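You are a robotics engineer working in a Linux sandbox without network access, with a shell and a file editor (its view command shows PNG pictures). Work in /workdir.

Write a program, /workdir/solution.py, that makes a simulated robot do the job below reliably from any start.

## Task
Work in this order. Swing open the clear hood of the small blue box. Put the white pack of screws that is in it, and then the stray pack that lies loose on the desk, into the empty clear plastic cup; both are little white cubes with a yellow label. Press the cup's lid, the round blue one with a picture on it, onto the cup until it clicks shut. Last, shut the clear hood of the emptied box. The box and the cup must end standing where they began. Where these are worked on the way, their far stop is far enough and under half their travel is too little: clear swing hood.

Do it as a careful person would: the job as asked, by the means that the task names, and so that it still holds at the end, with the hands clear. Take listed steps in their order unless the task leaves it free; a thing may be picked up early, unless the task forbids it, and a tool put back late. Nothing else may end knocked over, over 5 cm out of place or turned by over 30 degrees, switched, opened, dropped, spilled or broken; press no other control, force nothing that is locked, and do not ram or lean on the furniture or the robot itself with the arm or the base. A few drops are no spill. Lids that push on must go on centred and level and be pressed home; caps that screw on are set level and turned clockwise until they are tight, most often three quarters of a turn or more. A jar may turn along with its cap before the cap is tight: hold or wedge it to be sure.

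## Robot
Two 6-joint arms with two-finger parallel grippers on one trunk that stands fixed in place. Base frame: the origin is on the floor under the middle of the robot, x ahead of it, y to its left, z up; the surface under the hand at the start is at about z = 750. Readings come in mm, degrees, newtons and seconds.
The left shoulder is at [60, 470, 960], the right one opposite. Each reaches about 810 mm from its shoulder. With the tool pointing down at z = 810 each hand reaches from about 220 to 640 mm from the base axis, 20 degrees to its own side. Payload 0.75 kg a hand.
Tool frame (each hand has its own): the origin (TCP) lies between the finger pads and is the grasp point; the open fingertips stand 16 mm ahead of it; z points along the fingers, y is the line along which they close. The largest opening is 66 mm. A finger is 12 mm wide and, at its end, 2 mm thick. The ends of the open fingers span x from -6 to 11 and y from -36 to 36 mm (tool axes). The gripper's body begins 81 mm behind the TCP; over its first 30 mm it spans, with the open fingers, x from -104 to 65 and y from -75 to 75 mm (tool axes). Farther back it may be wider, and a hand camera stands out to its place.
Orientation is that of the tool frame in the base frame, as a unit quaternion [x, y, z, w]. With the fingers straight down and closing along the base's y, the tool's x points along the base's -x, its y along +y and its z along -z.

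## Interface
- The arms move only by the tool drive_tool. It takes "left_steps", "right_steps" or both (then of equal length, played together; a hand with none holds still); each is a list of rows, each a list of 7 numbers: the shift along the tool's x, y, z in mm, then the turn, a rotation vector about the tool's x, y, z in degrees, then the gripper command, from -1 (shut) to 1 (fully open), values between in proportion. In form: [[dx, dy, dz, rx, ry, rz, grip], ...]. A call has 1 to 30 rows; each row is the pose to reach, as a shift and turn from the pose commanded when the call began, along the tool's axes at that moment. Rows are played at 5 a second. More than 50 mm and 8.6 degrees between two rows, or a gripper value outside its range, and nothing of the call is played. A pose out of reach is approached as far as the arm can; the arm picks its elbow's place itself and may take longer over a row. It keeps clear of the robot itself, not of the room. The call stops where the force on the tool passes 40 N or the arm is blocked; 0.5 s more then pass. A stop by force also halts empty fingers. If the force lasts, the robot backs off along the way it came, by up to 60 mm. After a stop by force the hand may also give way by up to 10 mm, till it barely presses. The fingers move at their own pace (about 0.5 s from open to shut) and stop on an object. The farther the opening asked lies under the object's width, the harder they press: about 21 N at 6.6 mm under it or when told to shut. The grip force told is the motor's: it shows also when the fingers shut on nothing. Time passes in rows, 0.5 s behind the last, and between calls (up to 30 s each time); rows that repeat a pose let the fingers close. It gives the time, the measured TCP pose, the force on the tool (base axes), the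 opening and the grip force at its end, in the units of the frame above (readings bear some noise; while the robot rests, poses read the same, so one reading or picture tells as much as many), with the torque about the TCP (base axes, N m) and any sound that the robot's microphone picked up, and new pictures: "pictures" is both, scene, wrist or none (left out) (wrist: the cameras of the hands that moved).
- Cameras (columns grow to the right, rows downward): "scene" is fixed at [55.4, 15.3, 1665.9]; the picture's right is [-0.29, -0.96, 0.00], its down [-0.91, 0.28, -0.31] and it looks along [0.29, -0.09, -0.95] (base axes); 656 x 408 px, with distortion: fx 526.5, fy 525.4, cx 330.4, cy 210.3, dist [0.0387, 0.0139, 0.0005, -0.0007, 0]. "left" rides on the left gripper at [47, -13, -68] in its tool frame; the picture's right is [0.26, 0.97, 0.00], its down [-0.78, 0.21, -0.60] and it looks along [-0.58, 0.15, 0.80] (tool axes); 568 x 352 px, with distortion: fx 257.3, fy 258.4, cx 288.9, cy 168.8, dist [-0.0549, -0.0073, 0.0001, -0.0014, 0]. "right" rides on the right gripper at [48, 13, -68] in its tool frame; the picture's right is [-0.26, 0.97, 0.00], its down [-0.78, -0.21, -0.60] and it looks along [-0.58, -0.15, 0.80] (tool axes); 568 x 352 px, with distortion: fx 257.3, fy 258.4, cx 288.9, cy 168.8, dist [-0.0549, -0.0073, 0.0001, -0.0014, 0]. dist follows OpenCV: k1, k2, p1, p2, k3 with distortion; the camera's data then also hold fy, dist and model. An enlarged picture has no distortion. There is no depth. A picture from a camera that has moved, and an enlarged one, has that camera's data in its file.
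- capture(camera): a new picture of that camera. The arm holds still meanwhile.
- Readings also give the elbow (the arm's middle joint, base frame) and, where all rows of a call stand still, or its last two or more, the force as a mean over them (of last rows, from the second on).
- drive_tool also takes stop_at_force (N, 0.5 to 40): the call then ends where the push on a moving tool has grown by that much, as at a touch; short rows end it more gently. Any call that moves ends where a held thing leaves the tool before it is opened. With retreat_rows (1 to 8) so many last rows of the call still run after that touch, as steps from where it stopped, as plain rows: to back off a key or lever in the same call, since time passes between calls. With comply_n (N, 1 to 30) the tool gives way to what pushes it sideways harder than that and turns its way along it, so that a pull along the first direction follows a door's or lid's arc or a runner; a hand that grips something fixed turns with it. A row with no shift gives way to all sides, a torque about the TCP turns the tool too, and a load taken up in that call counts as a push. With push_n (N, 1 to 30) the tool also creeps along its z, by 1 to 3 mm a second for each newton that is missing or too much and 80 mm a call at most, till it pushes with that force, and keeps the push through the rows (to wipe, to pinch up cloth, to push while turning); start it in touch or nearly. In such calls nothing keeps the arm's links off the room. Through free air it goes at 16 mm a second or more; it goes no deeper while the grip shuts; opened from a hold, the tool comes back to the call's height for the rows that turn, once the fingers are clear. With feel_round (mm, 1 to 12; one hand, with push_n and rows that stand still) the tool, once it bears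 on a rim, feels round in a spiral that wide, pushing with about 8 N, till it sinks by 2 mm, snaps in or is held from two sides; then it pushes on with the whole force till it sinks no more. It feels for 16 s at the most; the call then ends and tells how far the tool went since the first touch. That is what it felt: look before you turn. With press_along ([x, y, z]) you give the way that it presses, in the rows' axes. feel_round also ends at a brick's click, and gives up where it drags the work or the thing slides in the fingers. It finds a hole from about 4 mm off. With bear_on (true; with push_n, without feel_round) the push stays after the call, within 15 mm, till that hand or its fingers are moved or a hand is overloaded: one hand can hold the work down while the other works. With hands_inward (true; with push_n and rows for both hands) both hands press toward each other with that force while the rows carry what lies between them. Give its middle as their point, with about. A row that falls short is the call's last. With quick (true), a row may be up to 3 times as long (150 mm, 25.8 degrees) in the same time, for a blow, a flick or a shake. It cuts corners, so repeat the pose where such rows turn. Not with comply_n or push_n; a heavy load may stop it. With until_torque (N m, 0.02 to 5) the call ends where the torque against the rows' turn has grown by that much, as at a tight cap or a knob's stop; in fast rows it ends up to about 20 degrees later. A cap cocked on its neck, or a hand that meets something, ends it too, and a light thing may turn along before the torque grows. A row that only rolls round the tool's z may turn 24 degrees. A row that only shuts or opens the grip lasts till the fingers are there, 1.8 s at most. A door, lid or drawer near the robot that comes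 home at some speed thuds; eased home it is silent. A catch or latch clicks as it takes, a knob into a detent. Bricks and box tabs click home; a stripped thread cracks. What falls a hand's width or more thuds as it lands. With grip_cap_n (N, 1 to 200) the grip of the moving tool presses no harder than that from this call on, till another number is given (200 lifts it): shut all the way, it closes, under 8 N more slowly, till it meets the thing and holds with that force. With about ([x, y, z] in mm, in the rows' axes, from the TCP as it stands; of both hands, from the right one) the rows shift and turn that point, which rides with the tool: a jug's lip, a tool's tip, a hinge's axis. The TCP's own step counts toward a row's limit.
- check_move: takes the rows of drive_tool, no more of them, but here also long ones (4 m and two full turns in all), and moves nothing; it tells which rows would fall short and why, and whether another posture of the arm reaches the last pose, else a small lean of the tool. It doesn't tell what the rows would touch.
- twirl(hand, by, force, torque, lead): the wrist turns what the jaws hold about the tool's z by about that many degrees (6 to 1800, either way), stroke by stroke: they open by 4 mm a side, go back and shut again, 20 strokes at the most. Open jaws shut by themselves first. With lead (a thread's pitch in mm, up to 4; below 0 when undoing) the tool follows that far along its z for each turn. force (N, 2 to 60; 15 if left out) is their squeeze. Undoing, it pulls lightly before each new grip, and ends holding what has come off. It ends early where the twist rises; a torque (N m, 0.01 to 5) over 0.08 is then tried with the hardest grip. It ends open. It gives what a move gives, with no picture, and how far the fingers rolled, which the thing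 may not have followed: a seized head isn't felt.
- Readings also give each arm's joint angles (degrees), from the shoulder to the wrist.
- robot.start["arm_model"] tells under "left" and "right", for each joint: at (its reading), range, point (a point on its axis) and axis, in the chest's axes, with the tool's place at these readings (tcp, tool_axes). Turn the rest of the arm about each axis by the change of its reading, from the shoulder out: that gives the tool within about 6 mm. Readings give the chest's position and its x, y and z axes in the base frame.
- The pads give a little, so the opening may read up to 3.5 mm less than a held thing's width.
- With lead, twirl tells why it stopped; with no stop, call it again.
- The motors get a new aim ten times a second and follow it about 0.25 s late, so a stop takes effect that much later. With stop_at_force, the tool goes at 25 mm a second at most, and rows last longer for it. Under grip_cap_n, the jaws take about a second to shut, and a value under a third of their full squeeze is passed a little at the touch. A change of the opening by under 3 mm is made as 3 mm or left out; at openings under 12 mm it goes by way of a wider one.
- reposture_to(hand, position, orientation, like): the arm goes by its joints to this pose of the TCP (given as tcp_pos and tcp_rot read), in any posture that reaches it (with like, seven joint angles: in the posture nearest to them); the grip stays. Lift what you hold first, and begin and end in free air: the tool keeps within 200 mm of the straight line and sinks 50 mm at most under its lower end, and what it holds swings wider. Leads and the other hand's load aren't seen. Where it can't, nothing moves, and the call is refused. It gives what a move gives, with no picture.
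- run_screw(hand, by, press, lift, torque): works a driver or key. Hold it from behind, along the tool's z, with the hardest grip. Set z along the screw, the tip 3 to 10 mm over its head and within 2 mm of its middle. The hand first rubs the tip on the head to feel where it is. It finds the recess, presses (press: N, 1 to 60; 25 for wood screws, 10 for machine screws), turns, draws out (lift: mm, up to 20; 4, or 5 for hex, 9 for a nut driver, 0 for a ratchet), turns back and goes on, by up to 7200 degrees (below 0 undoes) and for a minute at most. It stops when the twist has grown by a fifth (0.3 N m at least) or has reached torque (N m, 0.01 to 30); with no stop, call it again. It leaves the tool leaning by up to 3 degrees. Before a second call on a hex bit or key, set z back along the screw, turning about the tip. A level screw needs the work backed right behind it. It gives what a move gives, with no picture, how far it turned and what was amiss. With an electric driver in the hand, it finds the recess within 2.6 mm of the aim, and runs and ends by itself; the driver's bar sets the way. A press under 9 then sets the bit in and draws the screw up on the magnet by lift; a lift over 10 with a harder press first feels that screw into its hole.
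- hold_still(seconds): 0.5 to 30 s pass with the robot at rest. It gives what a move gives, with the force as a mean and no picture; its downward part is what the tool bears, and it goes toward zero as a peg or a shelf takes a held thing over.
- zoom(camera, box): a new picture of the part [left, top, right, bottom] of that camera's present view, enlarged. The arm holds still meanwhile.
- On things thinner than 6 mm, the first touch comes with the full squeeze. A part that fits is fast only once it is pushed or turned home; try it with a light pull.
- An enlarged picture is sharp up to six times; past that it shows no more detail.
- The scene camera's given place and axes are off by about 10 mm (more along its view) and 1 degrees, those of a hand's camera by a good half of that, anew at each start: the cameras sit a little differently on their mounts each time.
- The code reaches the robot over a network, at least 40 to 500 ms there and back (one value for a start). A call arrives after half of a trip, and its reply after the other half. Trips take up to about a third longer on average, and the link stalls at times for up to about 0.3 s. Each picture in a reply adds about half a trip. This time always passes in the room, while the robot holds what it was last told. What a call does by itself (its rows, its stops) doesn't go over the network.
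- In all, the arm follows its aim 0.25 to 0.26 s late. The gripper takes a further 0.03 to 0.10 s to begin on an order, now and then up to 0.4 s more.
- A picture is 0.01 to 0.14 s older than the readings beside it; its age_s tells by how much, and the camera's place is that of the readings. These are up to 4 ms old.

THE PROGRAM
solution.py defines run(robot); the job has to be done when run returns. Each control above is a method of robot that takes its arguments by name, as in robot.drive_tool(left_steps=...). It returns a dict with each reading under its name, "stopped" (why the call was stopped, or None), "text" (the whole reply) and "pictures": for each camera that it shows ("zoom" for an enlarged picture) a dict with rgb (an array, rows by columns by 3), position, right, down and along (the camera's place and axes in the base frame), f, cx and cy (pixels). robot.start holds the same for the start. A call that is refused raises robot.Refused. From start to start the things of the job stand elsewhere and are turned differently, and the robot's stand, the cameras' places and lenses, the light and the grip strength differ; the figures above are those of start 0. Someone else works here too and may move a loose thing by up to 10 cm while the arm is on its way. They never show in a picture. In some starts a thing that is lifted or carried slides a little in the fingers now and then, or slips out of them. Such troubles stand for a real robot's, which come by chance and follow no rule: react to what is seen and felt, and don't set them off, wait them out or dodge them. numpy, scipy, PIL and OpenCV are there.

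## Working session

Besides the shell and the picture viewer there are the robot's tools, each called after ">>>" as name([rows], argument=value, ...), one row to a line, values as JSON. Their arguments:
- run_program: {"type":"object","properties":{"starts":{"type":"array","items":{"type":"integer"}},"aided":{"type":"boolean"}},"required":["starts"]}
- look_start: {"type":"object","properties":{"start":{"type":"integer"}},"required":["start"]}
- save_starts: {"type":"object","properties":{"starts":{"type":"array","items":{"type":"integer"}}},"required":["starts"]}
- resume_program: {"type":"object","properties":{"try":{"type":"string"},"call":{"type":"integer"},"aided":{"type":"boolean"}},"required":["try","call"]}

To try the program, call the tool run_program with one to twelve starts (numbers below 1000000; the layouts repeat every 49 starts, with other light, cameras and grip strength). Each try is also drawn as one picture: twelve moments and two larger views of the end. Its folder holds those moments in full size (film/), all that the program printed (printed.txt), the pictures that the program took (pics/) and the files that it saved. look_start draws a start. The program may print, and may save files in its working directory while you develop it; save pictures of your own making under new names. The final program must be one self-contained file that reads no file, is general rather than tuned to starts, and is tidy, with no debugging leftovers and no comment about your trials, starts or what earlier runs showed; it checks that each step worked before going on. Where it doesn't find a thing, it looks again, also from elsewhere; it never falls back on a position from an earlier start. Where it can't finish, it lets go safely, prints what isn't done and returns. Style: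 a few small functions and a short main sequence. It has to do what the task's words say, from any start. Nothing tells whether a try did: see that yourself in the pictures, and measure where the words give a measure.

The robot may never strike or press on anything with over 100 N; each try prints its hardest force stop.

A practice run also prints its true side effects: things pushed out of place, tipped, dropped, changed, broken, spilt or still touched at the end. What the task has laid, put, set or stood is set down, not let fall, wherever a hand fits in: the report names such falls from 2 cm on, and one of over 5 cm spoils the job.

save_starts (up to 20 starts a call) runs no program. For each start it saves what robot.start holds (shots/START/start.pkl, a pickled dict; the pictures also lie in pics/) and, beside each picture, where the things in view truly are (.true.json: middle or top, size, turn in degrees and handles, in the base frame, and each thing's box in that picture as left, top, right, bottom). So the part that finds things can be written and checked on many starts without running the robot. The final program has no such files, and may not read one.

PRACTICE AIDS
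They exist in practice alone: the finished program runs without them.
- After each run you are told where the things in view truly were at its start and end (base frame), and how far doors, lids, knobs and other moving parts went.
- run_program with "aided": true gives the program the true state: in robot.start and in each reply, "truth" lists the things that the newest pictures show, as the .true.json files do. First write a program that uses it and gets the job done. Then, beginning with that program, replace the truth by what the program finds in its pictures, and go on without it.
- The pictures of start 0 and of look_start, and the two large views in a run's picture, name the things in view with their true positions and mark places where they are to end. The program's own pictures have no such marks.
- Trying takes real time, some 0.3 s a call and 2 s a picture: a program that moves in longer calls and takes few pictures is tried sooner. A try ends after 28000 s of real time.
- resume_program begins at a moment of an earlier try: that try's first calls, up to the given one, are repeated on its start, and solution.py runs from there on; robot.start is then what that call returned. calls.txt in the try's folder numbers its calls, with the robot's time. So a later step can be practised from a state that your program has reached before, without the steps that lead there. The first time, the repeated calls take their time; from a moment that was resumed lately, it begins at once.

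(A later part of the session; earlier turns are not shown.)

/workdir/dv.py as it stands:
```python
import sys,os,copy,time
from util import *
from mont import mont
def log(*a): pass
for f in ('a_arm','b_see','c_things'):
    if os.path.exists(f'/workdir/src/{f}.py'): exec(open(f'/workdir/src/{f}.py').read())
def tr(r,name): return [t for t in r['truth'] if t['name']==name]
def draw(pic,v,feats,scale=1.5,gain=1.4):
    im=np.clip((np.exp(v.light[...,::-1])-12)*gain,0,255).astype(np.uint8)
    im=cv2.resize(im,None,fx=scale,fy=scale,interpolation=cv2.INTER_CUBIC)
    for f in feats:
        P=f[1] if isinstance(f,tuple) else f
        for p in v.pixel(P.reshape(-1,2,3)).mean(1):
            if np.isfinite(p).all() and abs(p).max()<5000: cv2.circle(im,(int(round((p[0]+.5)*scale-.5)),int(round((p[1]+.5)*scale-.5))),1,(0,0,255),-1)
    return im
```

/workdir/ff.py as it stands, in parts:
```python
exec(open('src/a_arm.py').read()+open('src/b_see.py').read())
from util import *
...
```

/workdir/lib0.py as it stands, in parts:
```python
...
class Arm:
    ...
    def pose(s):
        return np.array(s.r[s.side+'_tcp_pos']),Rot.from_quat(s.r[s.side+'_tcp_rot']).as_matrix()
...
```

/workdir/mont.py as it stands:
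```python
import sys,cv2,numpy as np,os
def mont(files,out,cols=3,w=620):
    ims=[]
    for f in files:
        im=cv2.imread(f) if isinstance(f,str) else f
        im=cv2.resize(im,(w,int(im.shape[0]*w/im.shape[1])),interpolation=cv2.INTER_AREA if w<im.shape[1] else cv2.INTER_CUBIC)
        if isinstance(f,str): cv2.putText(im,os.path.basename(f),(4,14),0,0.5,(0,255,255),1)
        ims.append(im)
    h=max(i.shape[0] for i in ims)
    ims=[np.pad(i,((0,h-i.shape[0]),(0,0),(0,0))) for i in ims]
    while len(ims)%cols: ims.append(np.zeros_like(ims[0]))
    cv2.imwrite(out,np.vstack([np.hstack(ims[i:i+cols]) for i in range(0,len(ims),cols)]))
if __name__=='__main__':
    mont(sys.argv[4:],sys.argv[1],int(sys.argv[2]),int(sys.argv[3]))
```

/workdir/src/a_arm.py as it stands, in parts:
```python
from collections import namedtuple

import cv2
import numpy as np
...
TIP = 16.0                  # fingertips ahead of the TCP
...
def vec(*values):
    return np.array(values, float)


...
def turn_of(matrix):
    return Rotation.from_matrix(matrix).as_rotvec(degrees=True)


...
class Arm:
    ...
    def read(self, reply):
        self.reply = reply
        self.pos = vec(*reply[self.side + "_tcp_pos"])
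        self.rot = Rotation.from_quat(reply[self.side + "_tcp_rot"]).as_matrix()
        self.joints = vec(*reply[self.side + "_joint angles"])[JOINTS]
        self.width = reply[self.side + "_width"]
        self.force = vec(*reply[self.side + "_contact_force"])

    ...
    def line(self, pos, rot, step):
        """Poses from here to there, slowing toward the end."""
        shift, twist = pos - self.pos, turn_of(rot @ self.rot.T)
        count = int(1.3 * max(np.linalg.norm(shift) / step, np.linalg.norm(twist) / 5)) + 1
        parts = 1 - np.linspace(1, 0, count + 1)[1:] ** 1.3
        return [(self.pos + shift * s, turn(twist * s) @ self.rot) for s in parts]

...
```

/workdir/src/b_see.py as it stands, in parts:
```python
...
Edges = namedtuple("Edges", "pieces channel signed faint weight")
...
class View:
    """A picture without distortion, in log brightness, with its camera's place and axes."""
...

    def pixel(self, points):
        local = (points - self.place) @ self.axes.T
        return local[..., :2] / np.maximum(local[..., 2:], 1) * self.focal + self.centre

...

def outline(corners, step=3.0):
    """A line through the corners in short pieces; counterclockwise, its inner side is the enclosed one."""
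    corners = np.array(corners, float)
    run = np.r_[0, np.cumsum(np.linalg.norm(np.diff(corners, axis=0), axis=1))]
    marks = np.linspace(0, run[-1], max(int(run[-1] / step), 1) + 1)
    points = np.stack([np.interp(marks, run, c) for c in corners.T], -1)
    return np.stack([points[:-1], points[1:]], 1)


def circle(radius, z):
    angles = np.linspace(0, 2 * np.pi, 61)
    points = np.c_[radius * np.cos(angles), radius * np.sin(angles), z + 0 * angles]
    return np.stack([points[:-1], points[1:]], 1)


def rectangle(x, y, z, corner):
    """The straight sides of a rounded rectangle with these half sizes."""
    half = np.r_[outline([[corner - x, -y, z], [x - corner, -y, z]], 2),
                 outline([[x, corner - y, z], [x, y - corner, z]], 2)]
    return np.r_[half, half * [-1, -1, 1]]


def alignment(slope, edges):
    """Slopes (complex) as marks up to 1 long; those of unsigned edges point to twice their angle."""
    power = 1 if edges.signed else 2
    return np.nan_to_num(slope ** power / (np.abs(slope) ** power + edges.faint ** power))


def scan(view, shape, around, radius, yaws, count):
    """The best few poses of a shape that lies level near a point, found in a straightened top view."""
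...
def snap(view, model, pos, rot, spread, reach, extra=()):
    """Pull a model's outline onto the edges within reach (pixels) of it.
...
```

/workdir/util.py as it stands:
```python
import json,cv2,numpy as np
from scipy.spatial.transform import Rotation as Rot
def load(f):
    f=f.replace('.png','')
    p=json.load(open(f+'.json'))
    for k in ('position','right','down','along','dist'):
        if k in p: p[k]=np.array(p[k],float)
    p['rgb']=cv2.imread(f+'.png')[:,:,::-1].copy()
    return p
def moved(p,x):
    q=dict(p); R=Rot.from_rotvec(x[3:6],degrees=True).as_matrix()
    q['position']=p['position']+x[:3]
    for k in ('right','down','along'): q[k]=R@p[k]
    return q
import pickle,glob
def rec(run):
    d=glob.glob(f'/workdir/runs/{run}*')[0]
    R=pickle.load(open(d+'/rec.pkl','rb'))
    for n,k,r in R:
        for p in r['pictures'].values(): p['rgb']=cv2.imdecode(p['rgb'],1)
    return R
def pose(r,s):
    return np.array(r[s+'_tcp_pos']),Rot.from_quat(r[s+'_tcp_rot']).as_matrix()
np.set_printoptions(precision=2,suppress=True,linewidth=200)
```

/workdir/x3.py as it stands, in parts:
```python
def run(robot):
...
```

```bash
cd /workdir; cat > src/c_things.py <<'E'


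# ---------------------------------------------------------------- what the things look like

def facing(pieces, inner, eye):
    """The pieces, run so that a point lies on their inner side as seen from the eye."""
    side = (np.cross(pieces[:, 1] - pieces[:, 0], inner - pieces[:, 0]) * (eye - pieces[:, 0])).sum(1)
    return np.where(side[:, None, None] > 0, pieces, pieces[:, ::-1])


def finger_model(eye):
    """The dark open fingers, in the tool's axes."""
    sides = ([[15.3, 48.9, -18], [8.5, 35.2, 15]], [[7.5, 33, TIP], [-1, 33, TIP]], [[-2, 33.1, 15], [-13.5, 36.1, -18]])
    pieces = [facing(outline(np.multiply(side, [1, way, 1]), step), vec(3, 34.5 * way, 5), eye)[:, ::-1]
              for way in (1, -1) for side, step in zip(sides, (2.5, 1.0, 2.5))]
    return [Edges(np.concatenate(pieces), "grey", True, 0.1, 1)]
E
cat > t2.py <<'E'
from dv import *
import itertools
def toolview(r,c):
    v=View(r['pictures'][c]);t,R=pose(r,c); v.place=R.T@(v.place-t); v.axes=v.axes@R; return v
def cal(v):
    S=[snap(v,finger_model,vec(x,y,0),np.eye(3),[6,6,6,.4,.4,.4],12) for x in (-8,0,8) for y in (-8,0,8)]
    return max(S,key=lambda s:s.match),np.array(sorted(s.match for s in S))
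for s in (0,7,21,24,30,37):
    R=rec('011_start%d'%s)
    for c in ('left','right'):
        V=[toolview(r,c) for n,k,r in R if c in r['pictures']]
        t=time.time()
        X=[cal(v)[0] for v in V]
        P=np.array([np.r_[x.pos+x.rot@[3,0,16]-[3,0,16],turn_of(x.rot),x.match] for x in X])
        med=np.median(P,0)
        print(s,c,med,'dev',np.linalg.norm(P[:,:3]-med[:3],axis=1).round(1),P[:,6],round((time.time()-t)/len(V),2))
E
python t2.py
```

```text
0 left [ 5.27 -2.1   2.49 -0.08  0.01  0.41  0.73] dev [0.2 0.3 0.2 0.2 0.4 0.3 0.6 0.4 0.5 0.3 0.3] [0.65 0.73 0.74 0.73 0.57 0.65 0.78 0.71 0.74 0.71 0.74] 0.29
0 right [-1.27 -1.5   0.5   0.17  0.07 -0.2   0.69] dev [1.2 0.6 2.  2.  0.2 0.3 0.2 0.5 0.5] [0.71 0.69 0.63 0.6  0.7  0.66 0.68 0.74 0.73] 0.29
7 left [-4.6  -5.12  7.72 -0.04 -0.07  0.14  0.72] dev [0.3 0.4 0.2 0.4 0.3 0.5 0.1 0.4] [0.72 0.7  0.73 0.76 0.55 0.62 0.72 0.74] 0.28
7 right [ 2.16 -8.86 -8.23  0.43  0.04 -0.26  0.65] dev [18.8  0.2  1.2  1.1  6.1  0.4  6.2  0.1  0.2  0.6  0.7  0.6] [0.54 0.57 0.69 0.73 0.64 0.61 0.62 0.67 0.57 0.69 0.68 0.68] 0.29
21 left [ 0.16 -2.64 -9.92  0.01 -0.21 -0.15  0.74] dev [0.4 0.1 0.2 0.3 0.4 0.2 0.2 0.1] [0.74 0.73 0.78 0.78 0.53 0.6  0.74 0.77] 0.28
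21 right [ 0.24 -2.37  1.25  0.16 -0.08 -0.31  0.69] dev [0.7 0.1 1.1 1.3 8.  1.  0.9 0.4 0.2 0.2 0.5 0.2] [0.59 0.74 0.75 0.73 0.64 0.68 0.67 0.68 0.63 0.71 0.73 0.73] 0.28
24 left [-0.48  3.91  1.57 -0.12  0.15  0.27  0.76] dev [0.1 0.2 0.2 0.2 0.6 0.2 0.3 0.2] [0.76 0.77 0.76 0.76 0.64 0.67 0.78 0.76] 0.29
24 right [-1.93 -1.72  6.8   0.3  -0.17 -0.47  0.74] dev [0.7 1.7 0.6 0.6 6.9 6.8] [0.74 0.74 0.81 0.76 0.44 0.52] 0.28
30 left [ 2.86  3.65 -0.44 -0.02  0.07  0.09  0.76] dev [0.2 0.3 0.3 0.3 0.3 0.2 0.3 0.2] [0.69 0.76 0.77 0.78 0.65 0.69 0.79 0.76] 0.3
30 right [-12.15   4.02  13.15  -0.05  -0.02   0.08   0.66] dev [1.1 1.7 0.4 0.5 9.1 9.3 9.2 1.5 1.7 1.5 8.9 8.7] [0.71 0.76 0.71 0.69 0.65 0.64 0.64 0.68 0.61 0.73 0.65 0.63] 0.29
37 left [ 1.4  -5.92  6.79  0.13  0.16  0.1   0.77] dev [0.2 0.6 0.4 0.2 0.3 0.1 0.2 0.1] [0.76 0.77 0.78 0.77 0.62 0.7  0.79 0.78] 0.28
37 right [-4.19  8.24 -0.3   0.2  -0.17 -0.3   0.68] dev [0.6 0.2 1.6 1.8 0.4 0.1 0.3 0.6 0.2 0.1 0.6 0.3] [0.63 0.75 0.7  0.66 0.66 0.72 0.73 0.69 0.6  0.72 0.64 0.63] 0.28<string>:78: RuntimeWarning: invalid value encountered in divide
```

```bash
cd /workdir; cat >> dv.py <<'E'
def show(v,model,s,scale=1.5,gain=1.2): 
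    return draw(0,v,[e.pieces@s.rot.T+s.pos for e in model((v.place-s.pos)@s.rot,*s.extra)],scale,gain)
def toolview(r,c):
    v=View(r['pictures'][c]);t,R=pose(r,c); v.place=R.T@(v.place-t); v.axes=v.axes@R; return v
E
cat > t2.py <<'E'
from dv import *
def cal(v):
    S=[snap(v,finger_model,vec(x,y,z),np.eye(3),[6,6,6,.4,.4,.4],12) for x in (-8,0,8) for y in (-8,0,8) for z in (-7,7)]
    return max(S,key=lambda s:s.match)
ims=[]
for s,c,I in ((30,'right',(1,4,5,10)),(0,'right',(1,2)),(7,'right',(4,)),(24,'right',(4,))):
    R=rec('011_start%d'%s)
    V=[toolview(r,c) for n,k,r in R if c in r['pictures']]
    for i in I:
        x=cal(V[i]); print(s,i,x.pos,turn_of(x.rot),x.match); ims.append(show(V[i],finger_model,x,2,2)[50:550,150:1000])
mont(ims,'v/a.jpg',2,850)
E
python t2.py
```

```text
30 1 [-12.31   2.39  13.52] [ 0.02 -0.1  -0.04] 0.7640374957550552
30 4 [-9.1   4.85  4.86] [-0.47 -0.03  0.9 ] 0.648348719557036
30 5 [-8.78  4.65  4.61] [-0.41 -0.    0.83] 0.636230707739233
30 10 [-11.92   1.81  13.5 ] [-0.03 -0.11 -0.1 ] 0.6824158010490042
0 1 [-0.9  -1.24  0.85] [ 0.09  0.09 -0.19] 0.6877743818945872
0 2 [ 0.18 -2.83  0.5 ] [ 0.24  0.06 -0.21] 0.63544147289929
7 4 [  3.1   -5.33 -13.22] [-0.1   0.02  0.54] 0.6405188243669737
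24 4 [-1.91  1.28  0.5 ] [-0.1  -0.18  0.31] 0.44390457231991437<string>:78: RuntimeWarning: invalid value encountered in divide
```

View /workdir/v/a.jpg

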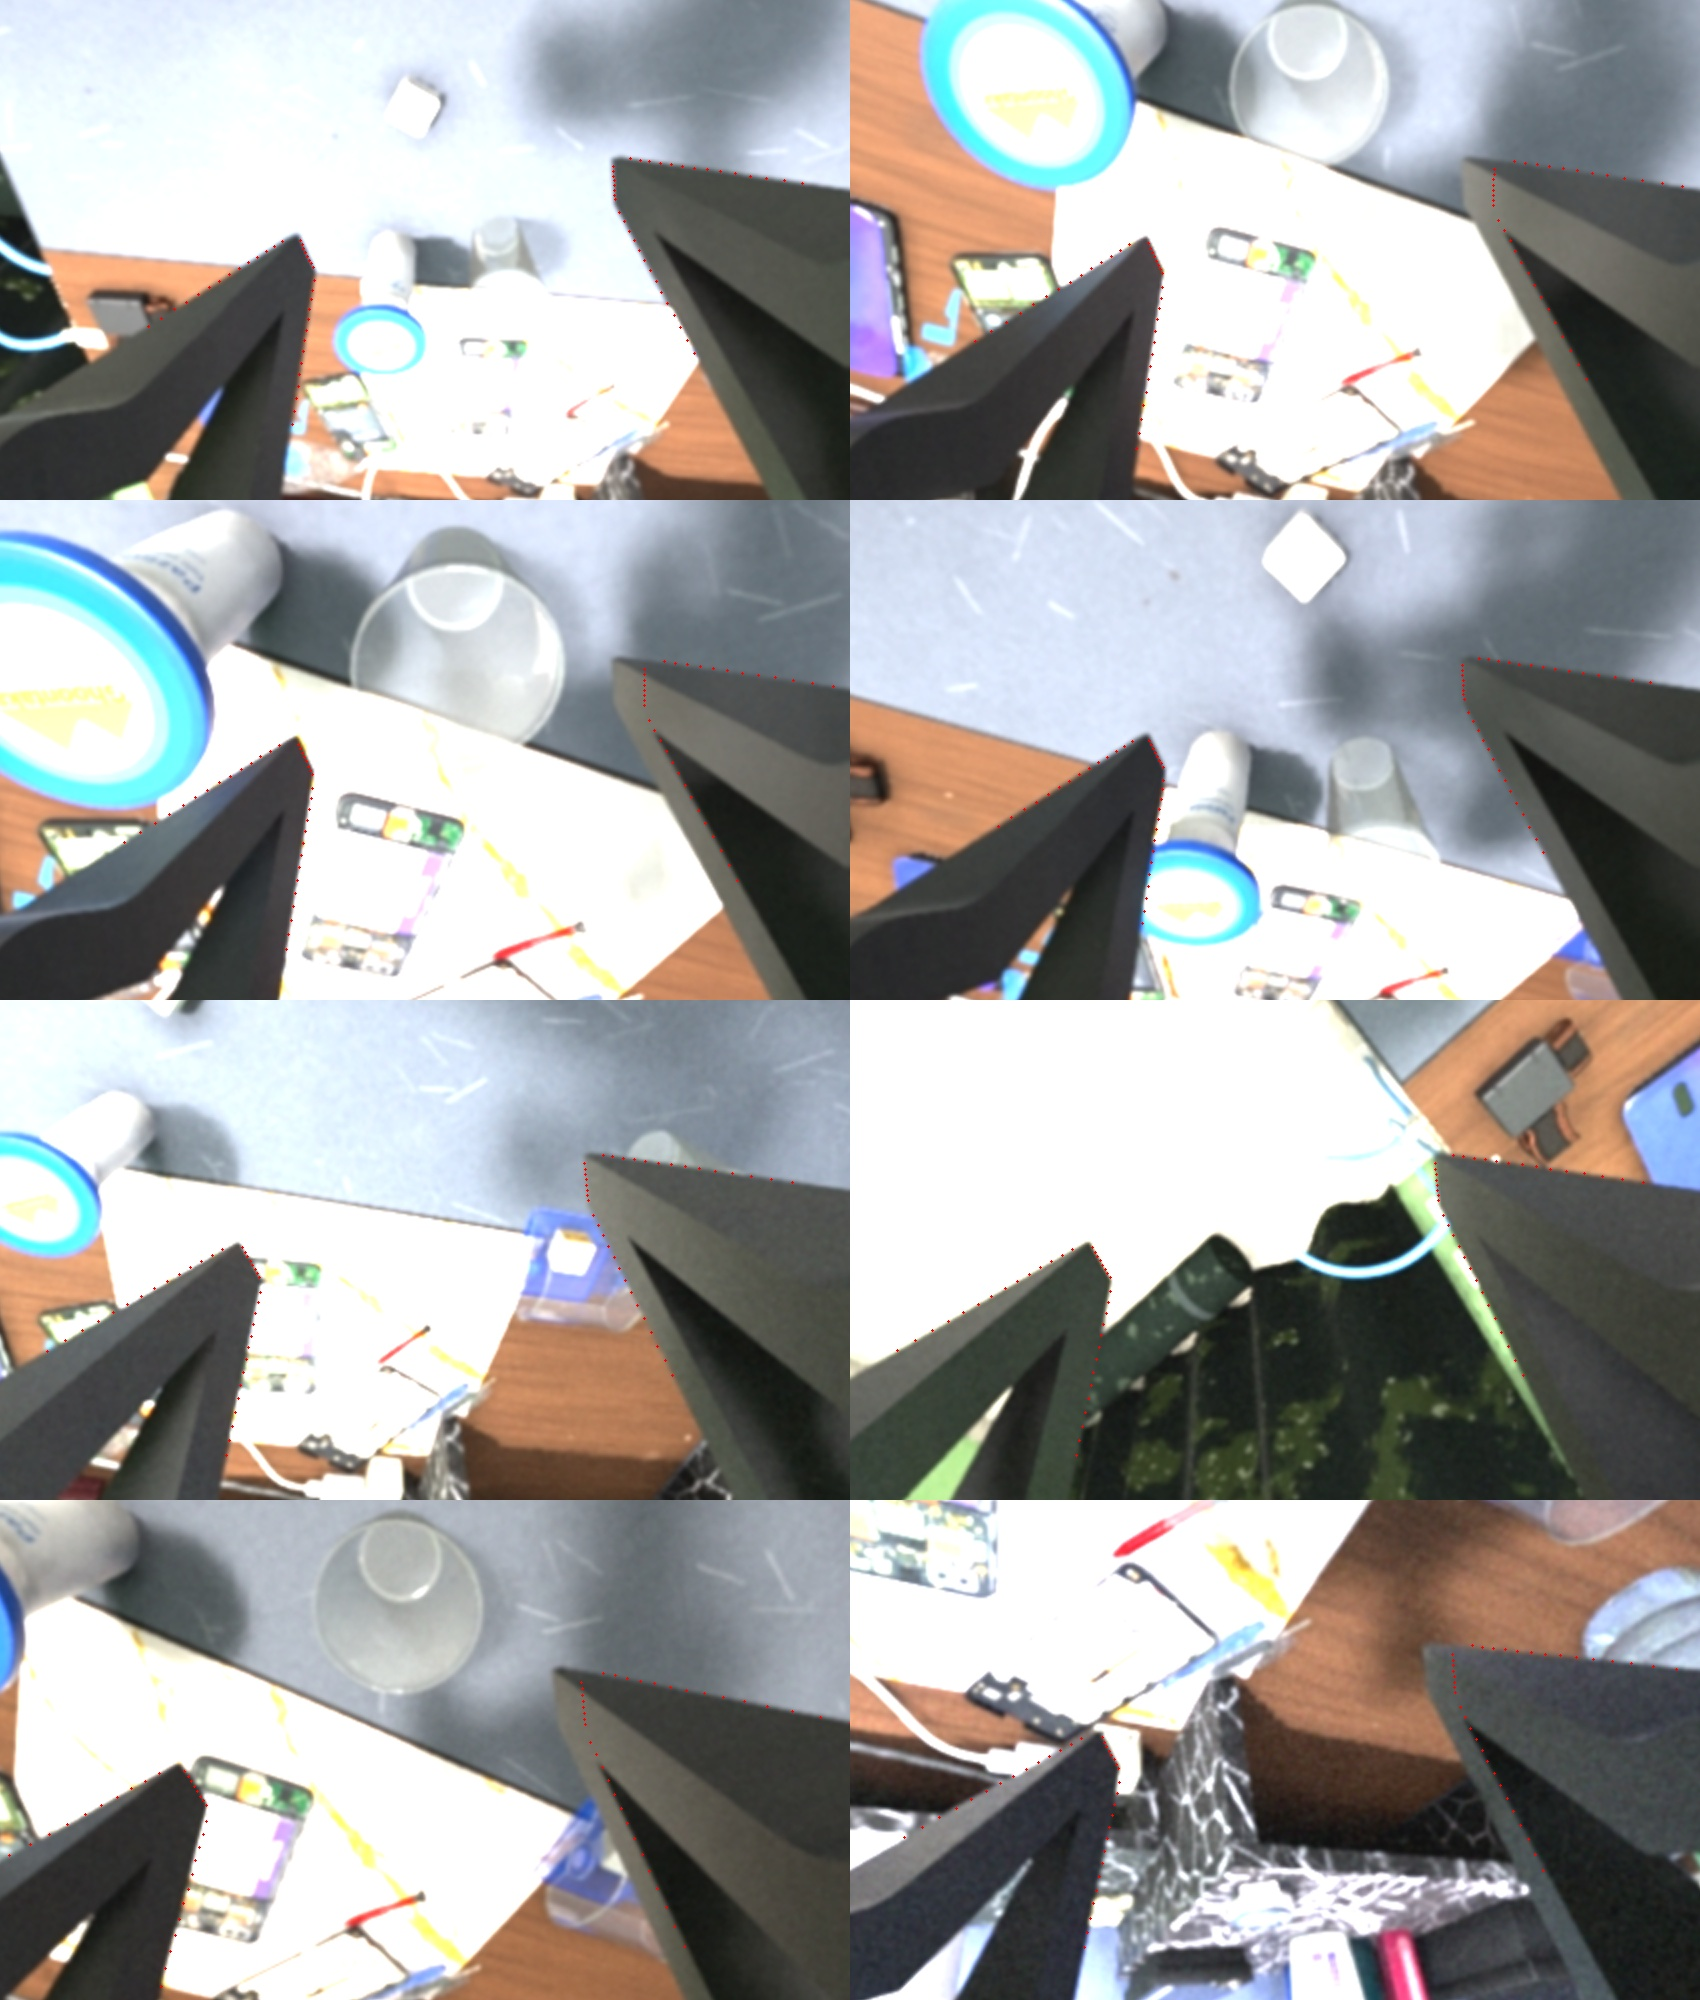

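```bash
cd /workdir; python - <<'E'
s=open('src/b_see.py').read()
s=s.replace('''    def pixel(self, points):''','''    def moved(self, pos, rot):
        """The same picture with its camera carried along by a turn and a shift."""
        view = copy(self)
        view.place, view.axes = pos + rot @ self.place, self.axes @ rot.T
        return view

    def pixel(self, points):''',1)
s=s.replace("return np.nan_to_num(slope ** power / (np.abs(slope) ** power + edges.faint ** power))","slope = np.where(np.isfinite(slope), slope, 0)\n    return slope ** power / (np.abs(slope) ** power + edges.faint ** power)")
open('src/b_see.py','w').write(s)
s=open('src/a_arm.py').read()
s=s.replace("from collections import namedtuple\n","from collections import namedtuple\nfrom copy import copy\n",1)
open('src/a_arm.py','w').write(s)
E
cat >> dv.py <<'E'
def calib(R,c):
    P=[r for n,k,r in R if c in r['pictures'] and r[c+'_width']>65]
    pic=dict(P[0]['pictures'][c]); pic['rgb']=np.mean([r['pictures'][c]['rgb'] for r in P],0).astype(np.float32)
    t,o=pose(P[0],c); v=View(pic).moved(-o.T@t,o.T)
    S=[snap(v,finger_model,vec(x,y,z),np.eye(3),[6,6,6,.4,.4,.4],12) for x in (-8,0,8) for y in (-8,0,8) for z in (-7,7)]
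    return max(S,key=lambda s:s.match)
def cview(r,c,m,key='zoom'):
    t,o=pose(r,c)
    return View(r['pictures'][key]).moved(-o.T@t,o.T).moved(-m.rot.T@m.pos,m.rot.T).moved(t,o)
E
cat > t3.py <<'E'
from dv import *
import pickle
def cup(eye,r1=26.5,r2=17.5): return [Edges(circle(r1,0),'grey',False,.015,.65),Edges(circle(r2,-88),'grey',False,.015,.35)]
def lid(eye,a=19.5,b=24.5,c=31.2,h=-2): return [Edges(circle(a,0),'red',True,.05,.4),Edges(circle(b,0),'red',True,.05,.4),Edges(circle(c,h),'blue',True,.05,.2)]
def pack(eye,a=12.5): return [Edges(rectangle(a,a,0,3),'grey',True,.05,1)]
ims=[];D={}
for s in (0,7,13,21,24,30,37):
    R=rec('011_start%d'%s); M={c:calib(R,c) for c in ('left','right')}
    print(s,[(m.pos,round(m.match,2)) for m in M.values()])
    Z=[(k,r) for n,k,r in R if n=='zoom']
    r5=R[5][2]
    C=vec(*tr(r5,'clear water cup')[0]['centre'][:2],839.5); L=vec(*tr(r5,'blue cup lid')[0]['centre'][:2],866); K=vec(*min(tr(r5,'sealed pack of screws'),key=lambda t:t['centre'][2])['centre'][:2],771.5)
    for name,model,X,zs,sp,ex in (('cup',cup,C,Z[6:8],[5,5,.1,3,3,.01,1,1],(26.5,18.5)),('lid',lid,L,Z[8:10],[5,5,.1,3,3,.01,1,1,1,2],(19.5,24.5,31.2,-2)),('pack',pack,K,Z[10:12],[5,5,.1,2,2,10,1],(12.5,))):
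      for k,r in zs:
        v=cview(r,k['camera'],M[k['camera']]); D.setdefault(name,[]).append((s,v,X,pose(r,k['camera'])))
        c=scan(v,model(0)[:1 if name=='cup' else 3],X,50,[0] if name!='pack' else range(0,90,10),3)
        x=max([snap(v,model,p,o,sp,6,ex) for p,o in c],key=lambda s:s.match)
        print('  ',name,k['camera'],x.pos-X,x.rot[:2,2]*57.3,x.extra,round(x.match,2))
        if s in(7,) and name!='cup': ims.append(show(v,model,x))
    for k,r in Z[4:6]: D.setdefault('box',[]).append((s,cview(r,'left',M['left']),vec(*tr(r5,'clear swing hood')[0]['pivot']),pose(r,'left')))
pickle.dump({n:[(s,v.__dict__,X,p) for s,v,X,p in l] for n,l in D.items()},open('/tmp/D.pkl','wb'))
mont(ims,'v/a.jpg',2,800)
E
python t3.py
```

```text
0 [(array([ 5.43, -2.04,  2.19]), np.float64(0.76)), (array([-0.25, -1.9 ,  0.57]), np.float64(0.78))]Traceback (most recent call last):
  File "/workdir/t3.py", line 15, in <module>
    v=cview(r,k['camera'],M[k['camera']]); D.setdefault(name,[]).append((s,v,X,pose(r,k['camera'])))
  File "/workdir/dv.py", line 27, in cview
    t,o=pose(r,c)
        ~~~~^^^^^
  File "/workdir/util.py", line 23, in pose
    return np.array(r[s+'_tcp_pos']),Rot.from_quat(r[s+'_tcp_rot']).as_matrix()
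                    ~^^^^^^^^^^^^^^
KeyError: 'left_tcp_pos'
```

View /workdir/v/a.jpg

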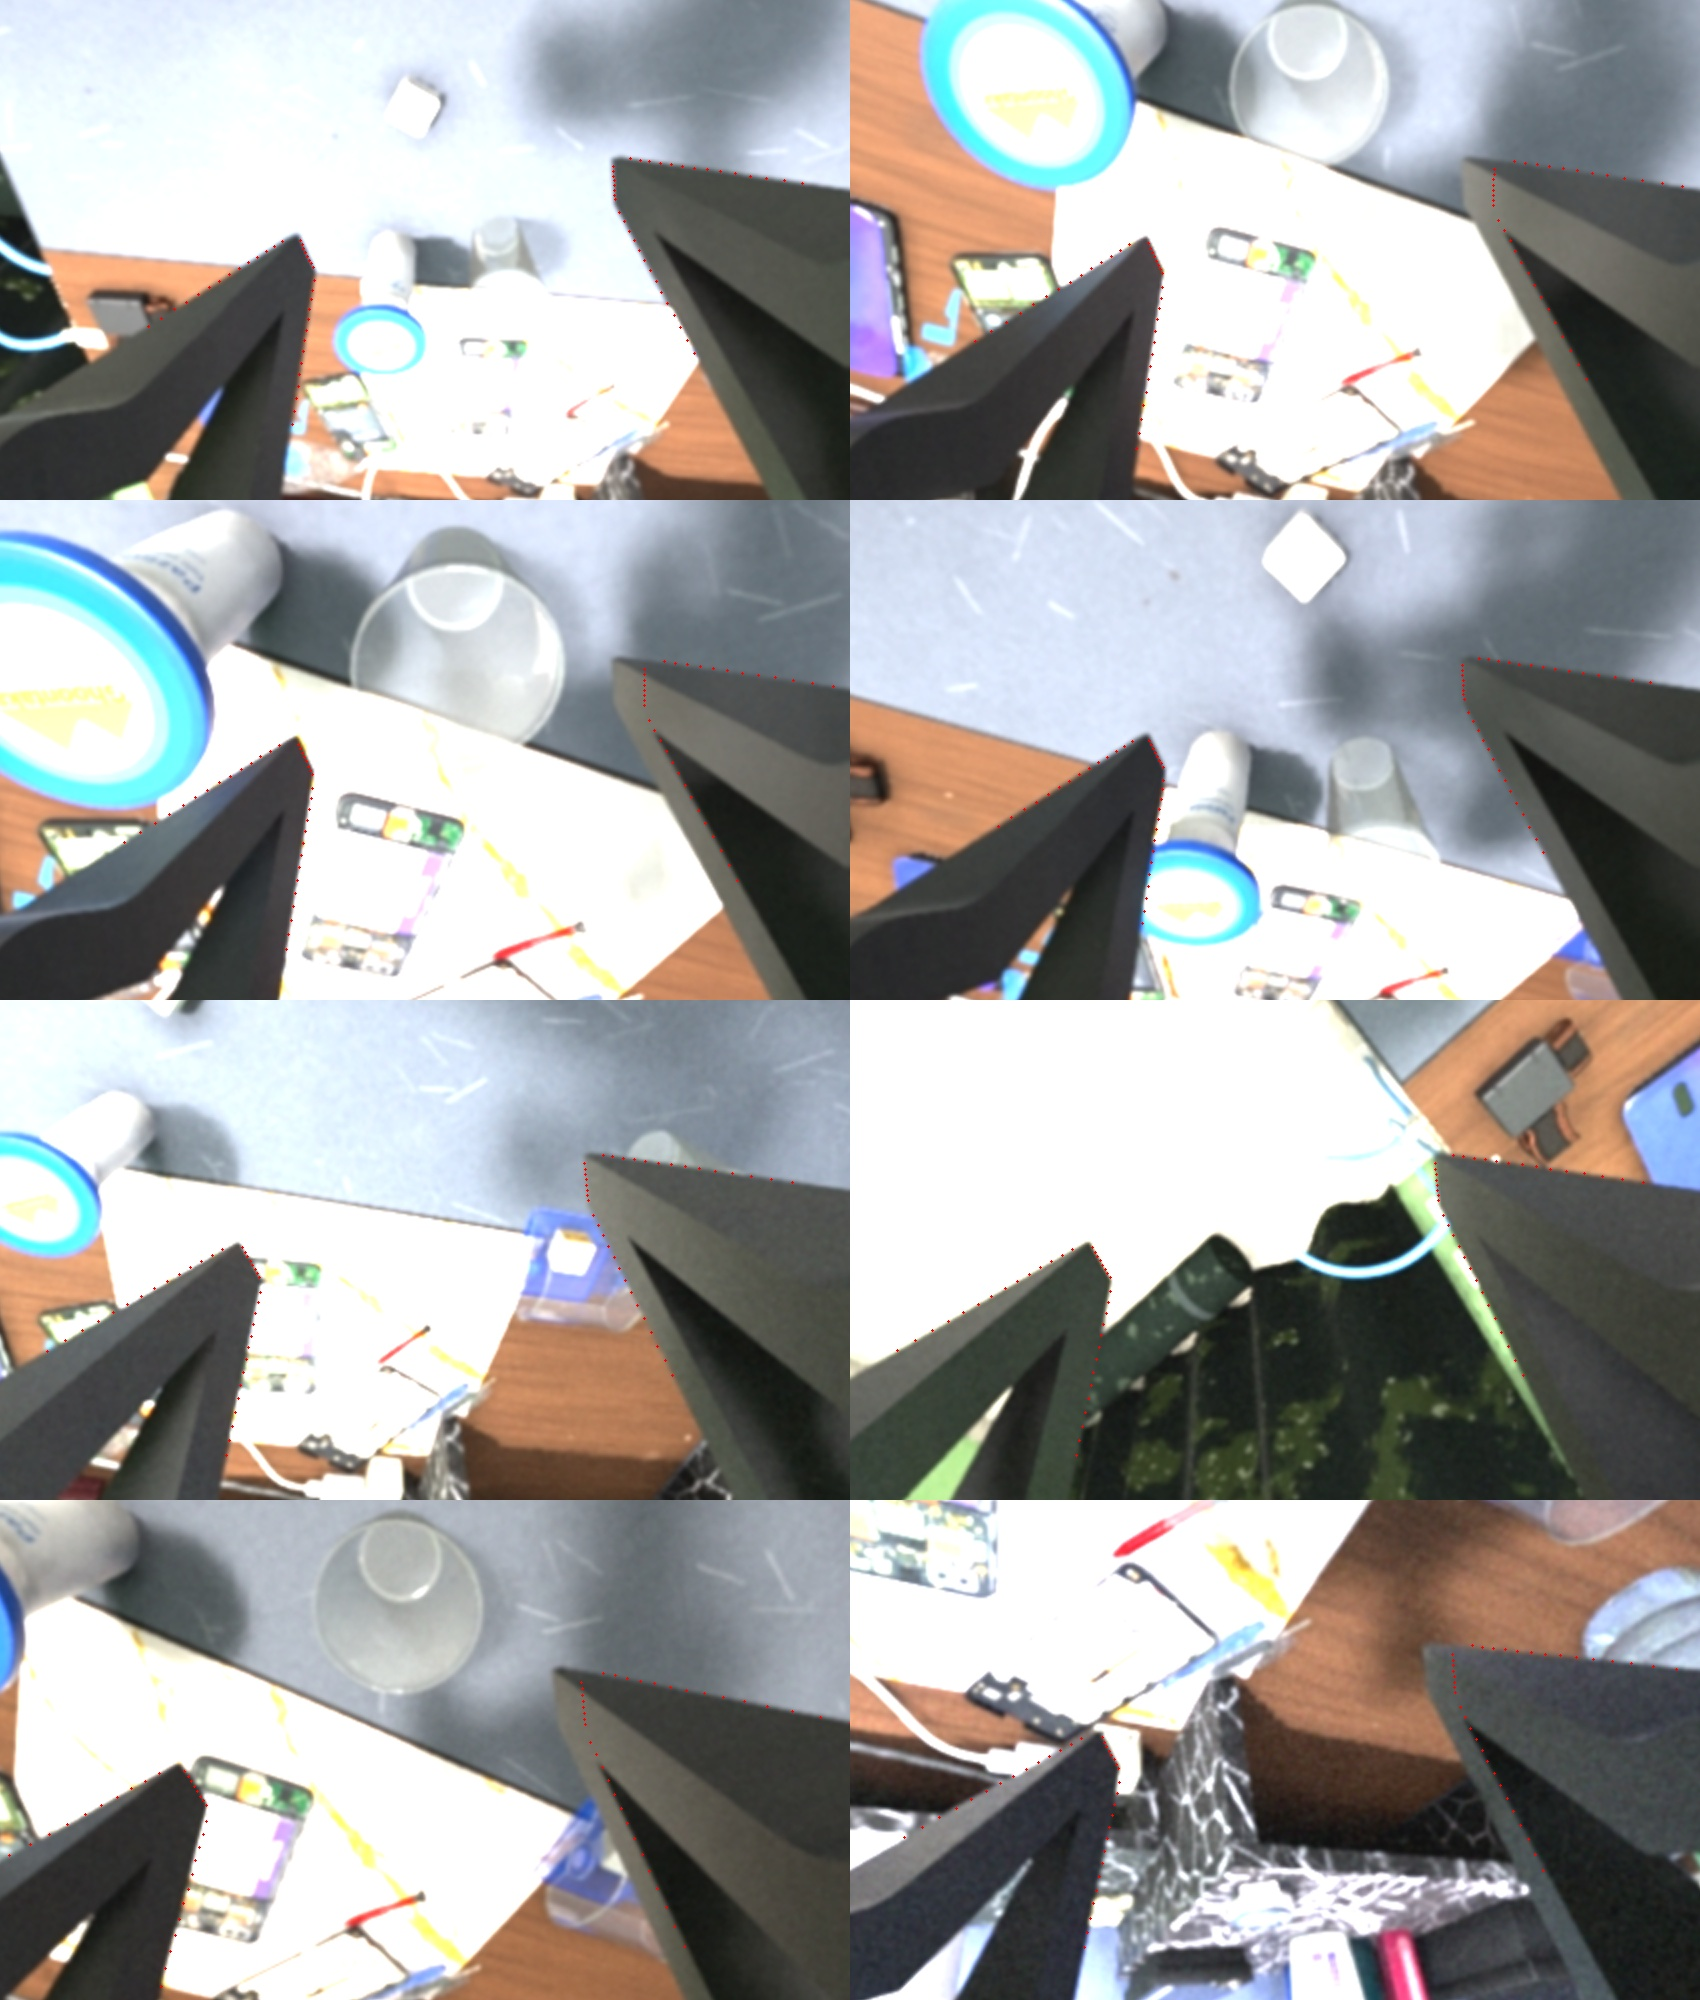

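```bash
cd /workdir; python - <<'E'
s=open('util.py').read()
s=s.replace("""    for n,k,r in R:
""","""    last={}
    for n,k,r in R:
        for a in r:
            if a.startswith(('left_','right_')): last[a]=r[a]
        r.update(last)
""")
open('util.py','w').write(s)
E
python t3.py
```

```text
0 [(array([ 5.43, -2.04,  2.19]), np.float64(0.76)), (array([-0.25, -1.9 ,  0.57]), np.float64(0.78))]
   cup left [-2.31 -4.56  0.  ] [0.16 2.09] [26.73 18.72] 0.84
   cup left [-1.58 -2.08  0.  ] [-0.44  2.42] [26.72 18.01] 0.81
   lid right [ 4.25 -8.3  -0.  ] [0.27 3.49] [19.25 23.18 31.52 -2.14] 0.86
   lid right [ 3.83 -4.28 -0.  ] [0.31 3.44] [19.2  23.12 31.48 -1.91] 0.85
   pack right [  7.43 -13.08   0.  ] [-0.09  2.85] [12.85] 0.85
   pack right [ 5.51 -8.46  0.  ] [-0.31  2.75] [12.8] 0.85
7 [(array([-4.64, -5.36,  7.65]), np.float64(0.76)), (array([ 2.39, -8.76, -8.38]), np.float64(0.77))]
   cup right [4.77 4.06 0.  ] [-3.21  1.23] [26.72 18.69] 0.83
   cup right [1.88 4.53 0.  ] [-2.43  0.91] [27.26 19.29] 0.8
   lid right [ 4.44 -0.24 -0.  ] [-1.78  1.86] [19.17 23.07 31.26 -1.89] 0.86
   lid right [ 1.58  1.8  -0.  ] [-2.04  2.02] [19.07 22.95 31.12 -1.81] 0.85Traceback (most recent call last):
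  File "/workdir/t3.py", line 17, in <module>
    x=max([snap(v,model,p,o,sp,6,ex) for p,o in c],key=lambda s:s.match)
           ~~~~^^^^^^^^^^^^^^^^^^^^^
  File "<string>", line 148, in snap
ValueError: operands could not be broadcast together with shapes (40,2,2) (36,2,2) 
```

```bash
cd /workdir; python - <<'E'
s=open('src/b_see.py').read()
s=s.replace("def outline(corners, step=3.0):","def outline(corners, count):").replace("max(int(run[-1] / step), 1) + 1)","count + 1)")
s=s.replace("[x - corner, -y, z]], 2)","[x - corner, -y, z]], 14)").replace("[x, y - corner, z]], 2)","[x, y - corner, z]], 14)")
open('src/b_see.py','w').write(s)
s=open('src/c_things.py').read()
s=s.replace("step), vec","count), vec").replace("side, step in zip(sides, (2.5, 1.0, 2.5))","side, count in zip(sides, (14, 8, 14))")
open('src/c_things.py','w').write(s)
E
sed -i 's/b=24.5/b=23/; s/(19.5,24.5,31.2,-2)/(19.2,23.1,31.2,-2)/' t3.py; python t3.py
```

```text
0 [(array([ 5.43, -2.04,  2.19]), np.float64(0.76)), (array([-0.25, -1.9 ,  0.57]), np.float64(0.78))]
   cup left [-2.31 -4.56  0.  ] [0.16 2.09] [26.73 18.72] 0.84
   cup left [-1.58 -2.08  0.  ] [-0.44  2.42] [26.72 18.01] 0.81
   lid right [ 4.24 -8.3   0.  ] [0.17 3.46] [19.24 23.17 31.51 -2.17] 0.86
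   lid right [ 3.82 -4.28  0.  ] [0.23 3.42] [19.19 23.11 31.49 -1.94] 0.85
   pack right [  7.44 -13.08   0.  ] [-0.1   2.82] [12.85] 0.85
   pack right [ 5.52 -8.46  0.  ] [-0.27  2.72] [12.8] 0.85
7 [(array([-4.64, -5.36,  7.65]), np.float64(0.76)), (array([ 2.39, -8.76, -8.38]), np.float64(0.77))]
   cup right [4.77 4.06 0.  ] [-3.21  1.23] [26.72 18.69] 0.83
   cup right [1.88 4.53 0.  ] [-2.43  0.91] [27.26 19.29] 0.8
   lid right [ 4.44 -0.24 -0.  ] [-1.88  1.86] [19.16 23.05 31.25 -1.91] 0.86
   lid right [ 1.57  1.8  -0.  ] [-2.11  2.01] [19.06 22.93 31.11 -1.83] 0.85
   pack right [7.52 4.18 0.  ] [-0.08  5.01] [13.12] 0.84
   pack right [3.46 5.48 0.  ] [-0.55  5.53] [13.13] 0.82
13 [(array([ 8.17, -0.41, -4.69]), np.float64(0.78)), (array([-0.54, -8.3 ,  4.08]), np.float64(0.76))]
   cup right [-0.58  8.87  0.  ] [-1.39 -1.63] [26.98 18.7 ] 0.82
   cup right [ 5.85 31.27  0.  ] [-0.21  0.21] [27.01 18.76] 0.14
   lid right [1.32 5.66 0.  ] [-1.12 -1.15] [19.28 23.21 31.51 -1.93] 0.86
   lid right [0.13 4.05 0.  ] [-1.31 -1.14] [19.29 23.22 31.54 -1.89] 0.86
   pack right [-0.48  9.7   0.  ] [-0.03 -0.8 ] [12.84] 0.87
   pack right [-1.13  7.21  0.  ] [-0.45 -0.59] [12.81] 0.87
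21 [(array([ 0.18, -2.34, -9.73]), np.float64(0.77)), (array([ 0.45, -1.78,  1.22]), np.float64(0.77))]
   cup right [-0.   -9.18  0.  ] [0.71 2.06] [27.62 18.57] 0.82
   cup right [ 0.82 -6.79  0.  ] [0.66 1.97] [27.56 18.46] 0.71
   lid right [-1.61 -6.66  0.  ] [2.08 1.99] [19.27 23.17 31.41 -2.31] 0.85
   lid right [-0.04 -4.21  0.  ] [1.86 2.05] [19.26 23.16 31.39 -2.03] 0.83
   pack right [-4.38 -8.38  0.  ] [ 2.11 -0.04] [12.92] 0.87
   pack right [-2.67 -6.    0.  ] [1.32 0.2 ] [12.87] 0.87
24 [(array([-0.56,  3.89,  1.63]), np.float64(0.78)), (array([-2.5 , -1.51,  7.06]), np.float64(0.77))]
   cup right [4.61 6.   0.  ] [-2.32 -0.5 ] [27.79 18.33] 0.42
   cup right [4.08 5.63 0.  ] [-1.18  0.2 ] [27.46 19.21] 0.42
30 [(array([ 2.91,  3.58, -0.28]), np.float64(0.79)), (array([-12.59,   2.85,  13.19]), np.float64(0.78))]
   cup right [-2.66  1.85  0.  ] [ 1.37 -1.48] [27.53 19.37] 0.82
   cup right [-1.5  -0.72  0.  ] [ 1.2  -1.44] [27.51 19.43] 0.8
   lid right [-1.72  2.17  0.  ] [ 0.93 -1.62] [19.24 23.15 31.44 -2.09] 0.86
   lid right [-0.84  0.12  0.  ] [ 0.81 -1.5 ] [19.27 23.16 31.51 -2.22] 0.85
   pack right [-3.91  3.93  0.  ] [ 0.52 -1.17] [12.83] 0.85
   pack right [-2.42  1.41  0.  ] [ 0.02 -0.63] [12.79] 0.86
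37 [(array([ 1.31, -5.83,  6.92]), np.float64(0.78)), (array([-3.62,  8.51, -0.19]), np.float64(0.77))]
   cup right [0.53 6.02 0.  ] [-0.64 -3.54] [27.17 18.83] 0.81
   cup right [0.56 3.18 0.  ] [-0.08 -2.85] [27.65 19.5 ] 0.73
   lid right [-0.6   6.85  0.  ] [ 0.23 -2.96] [19.34 23.3  31.56 -1.6 ] 0.86
   lid right [0.07 3.8  0.  ] [ 0.11 -2.97] [19.46 23.44 31.77 -1.68] 0.86
   pack right [-1.39 10.74  0.  ] [ 0.49 -0.45] [12.98] 0.86
   pack right [-0.69  7.43  0.  ] [-0.05 -1.19] [12.95] 0.86
```

```bash
cd /workdir
cat > t4.py <<'E'
from dv import *
import pickle
def mk(d):
    v=View.__new__(View); v.__dict__=d; return v
D=[(s,mk(d),X,p) for s,d,X,p in pickle.load(open('/tmp/D.pkl','rb'))['box']]
ims=[]
for i in (1,7):
    s,v,X,p=D[i]
    im=np.clip((np.exp(v.light[...,::-1])-20)*1.3,0,255).astype(np.uint8)
    ims+=[im,np.dstack([np.clip(v.channels['blue']*250+60,0,255).astype(np.uint8)]*3)]
mont(ims,'v/a.jpg',2,950)
E
python t4.py
```

```text
(no output)
```

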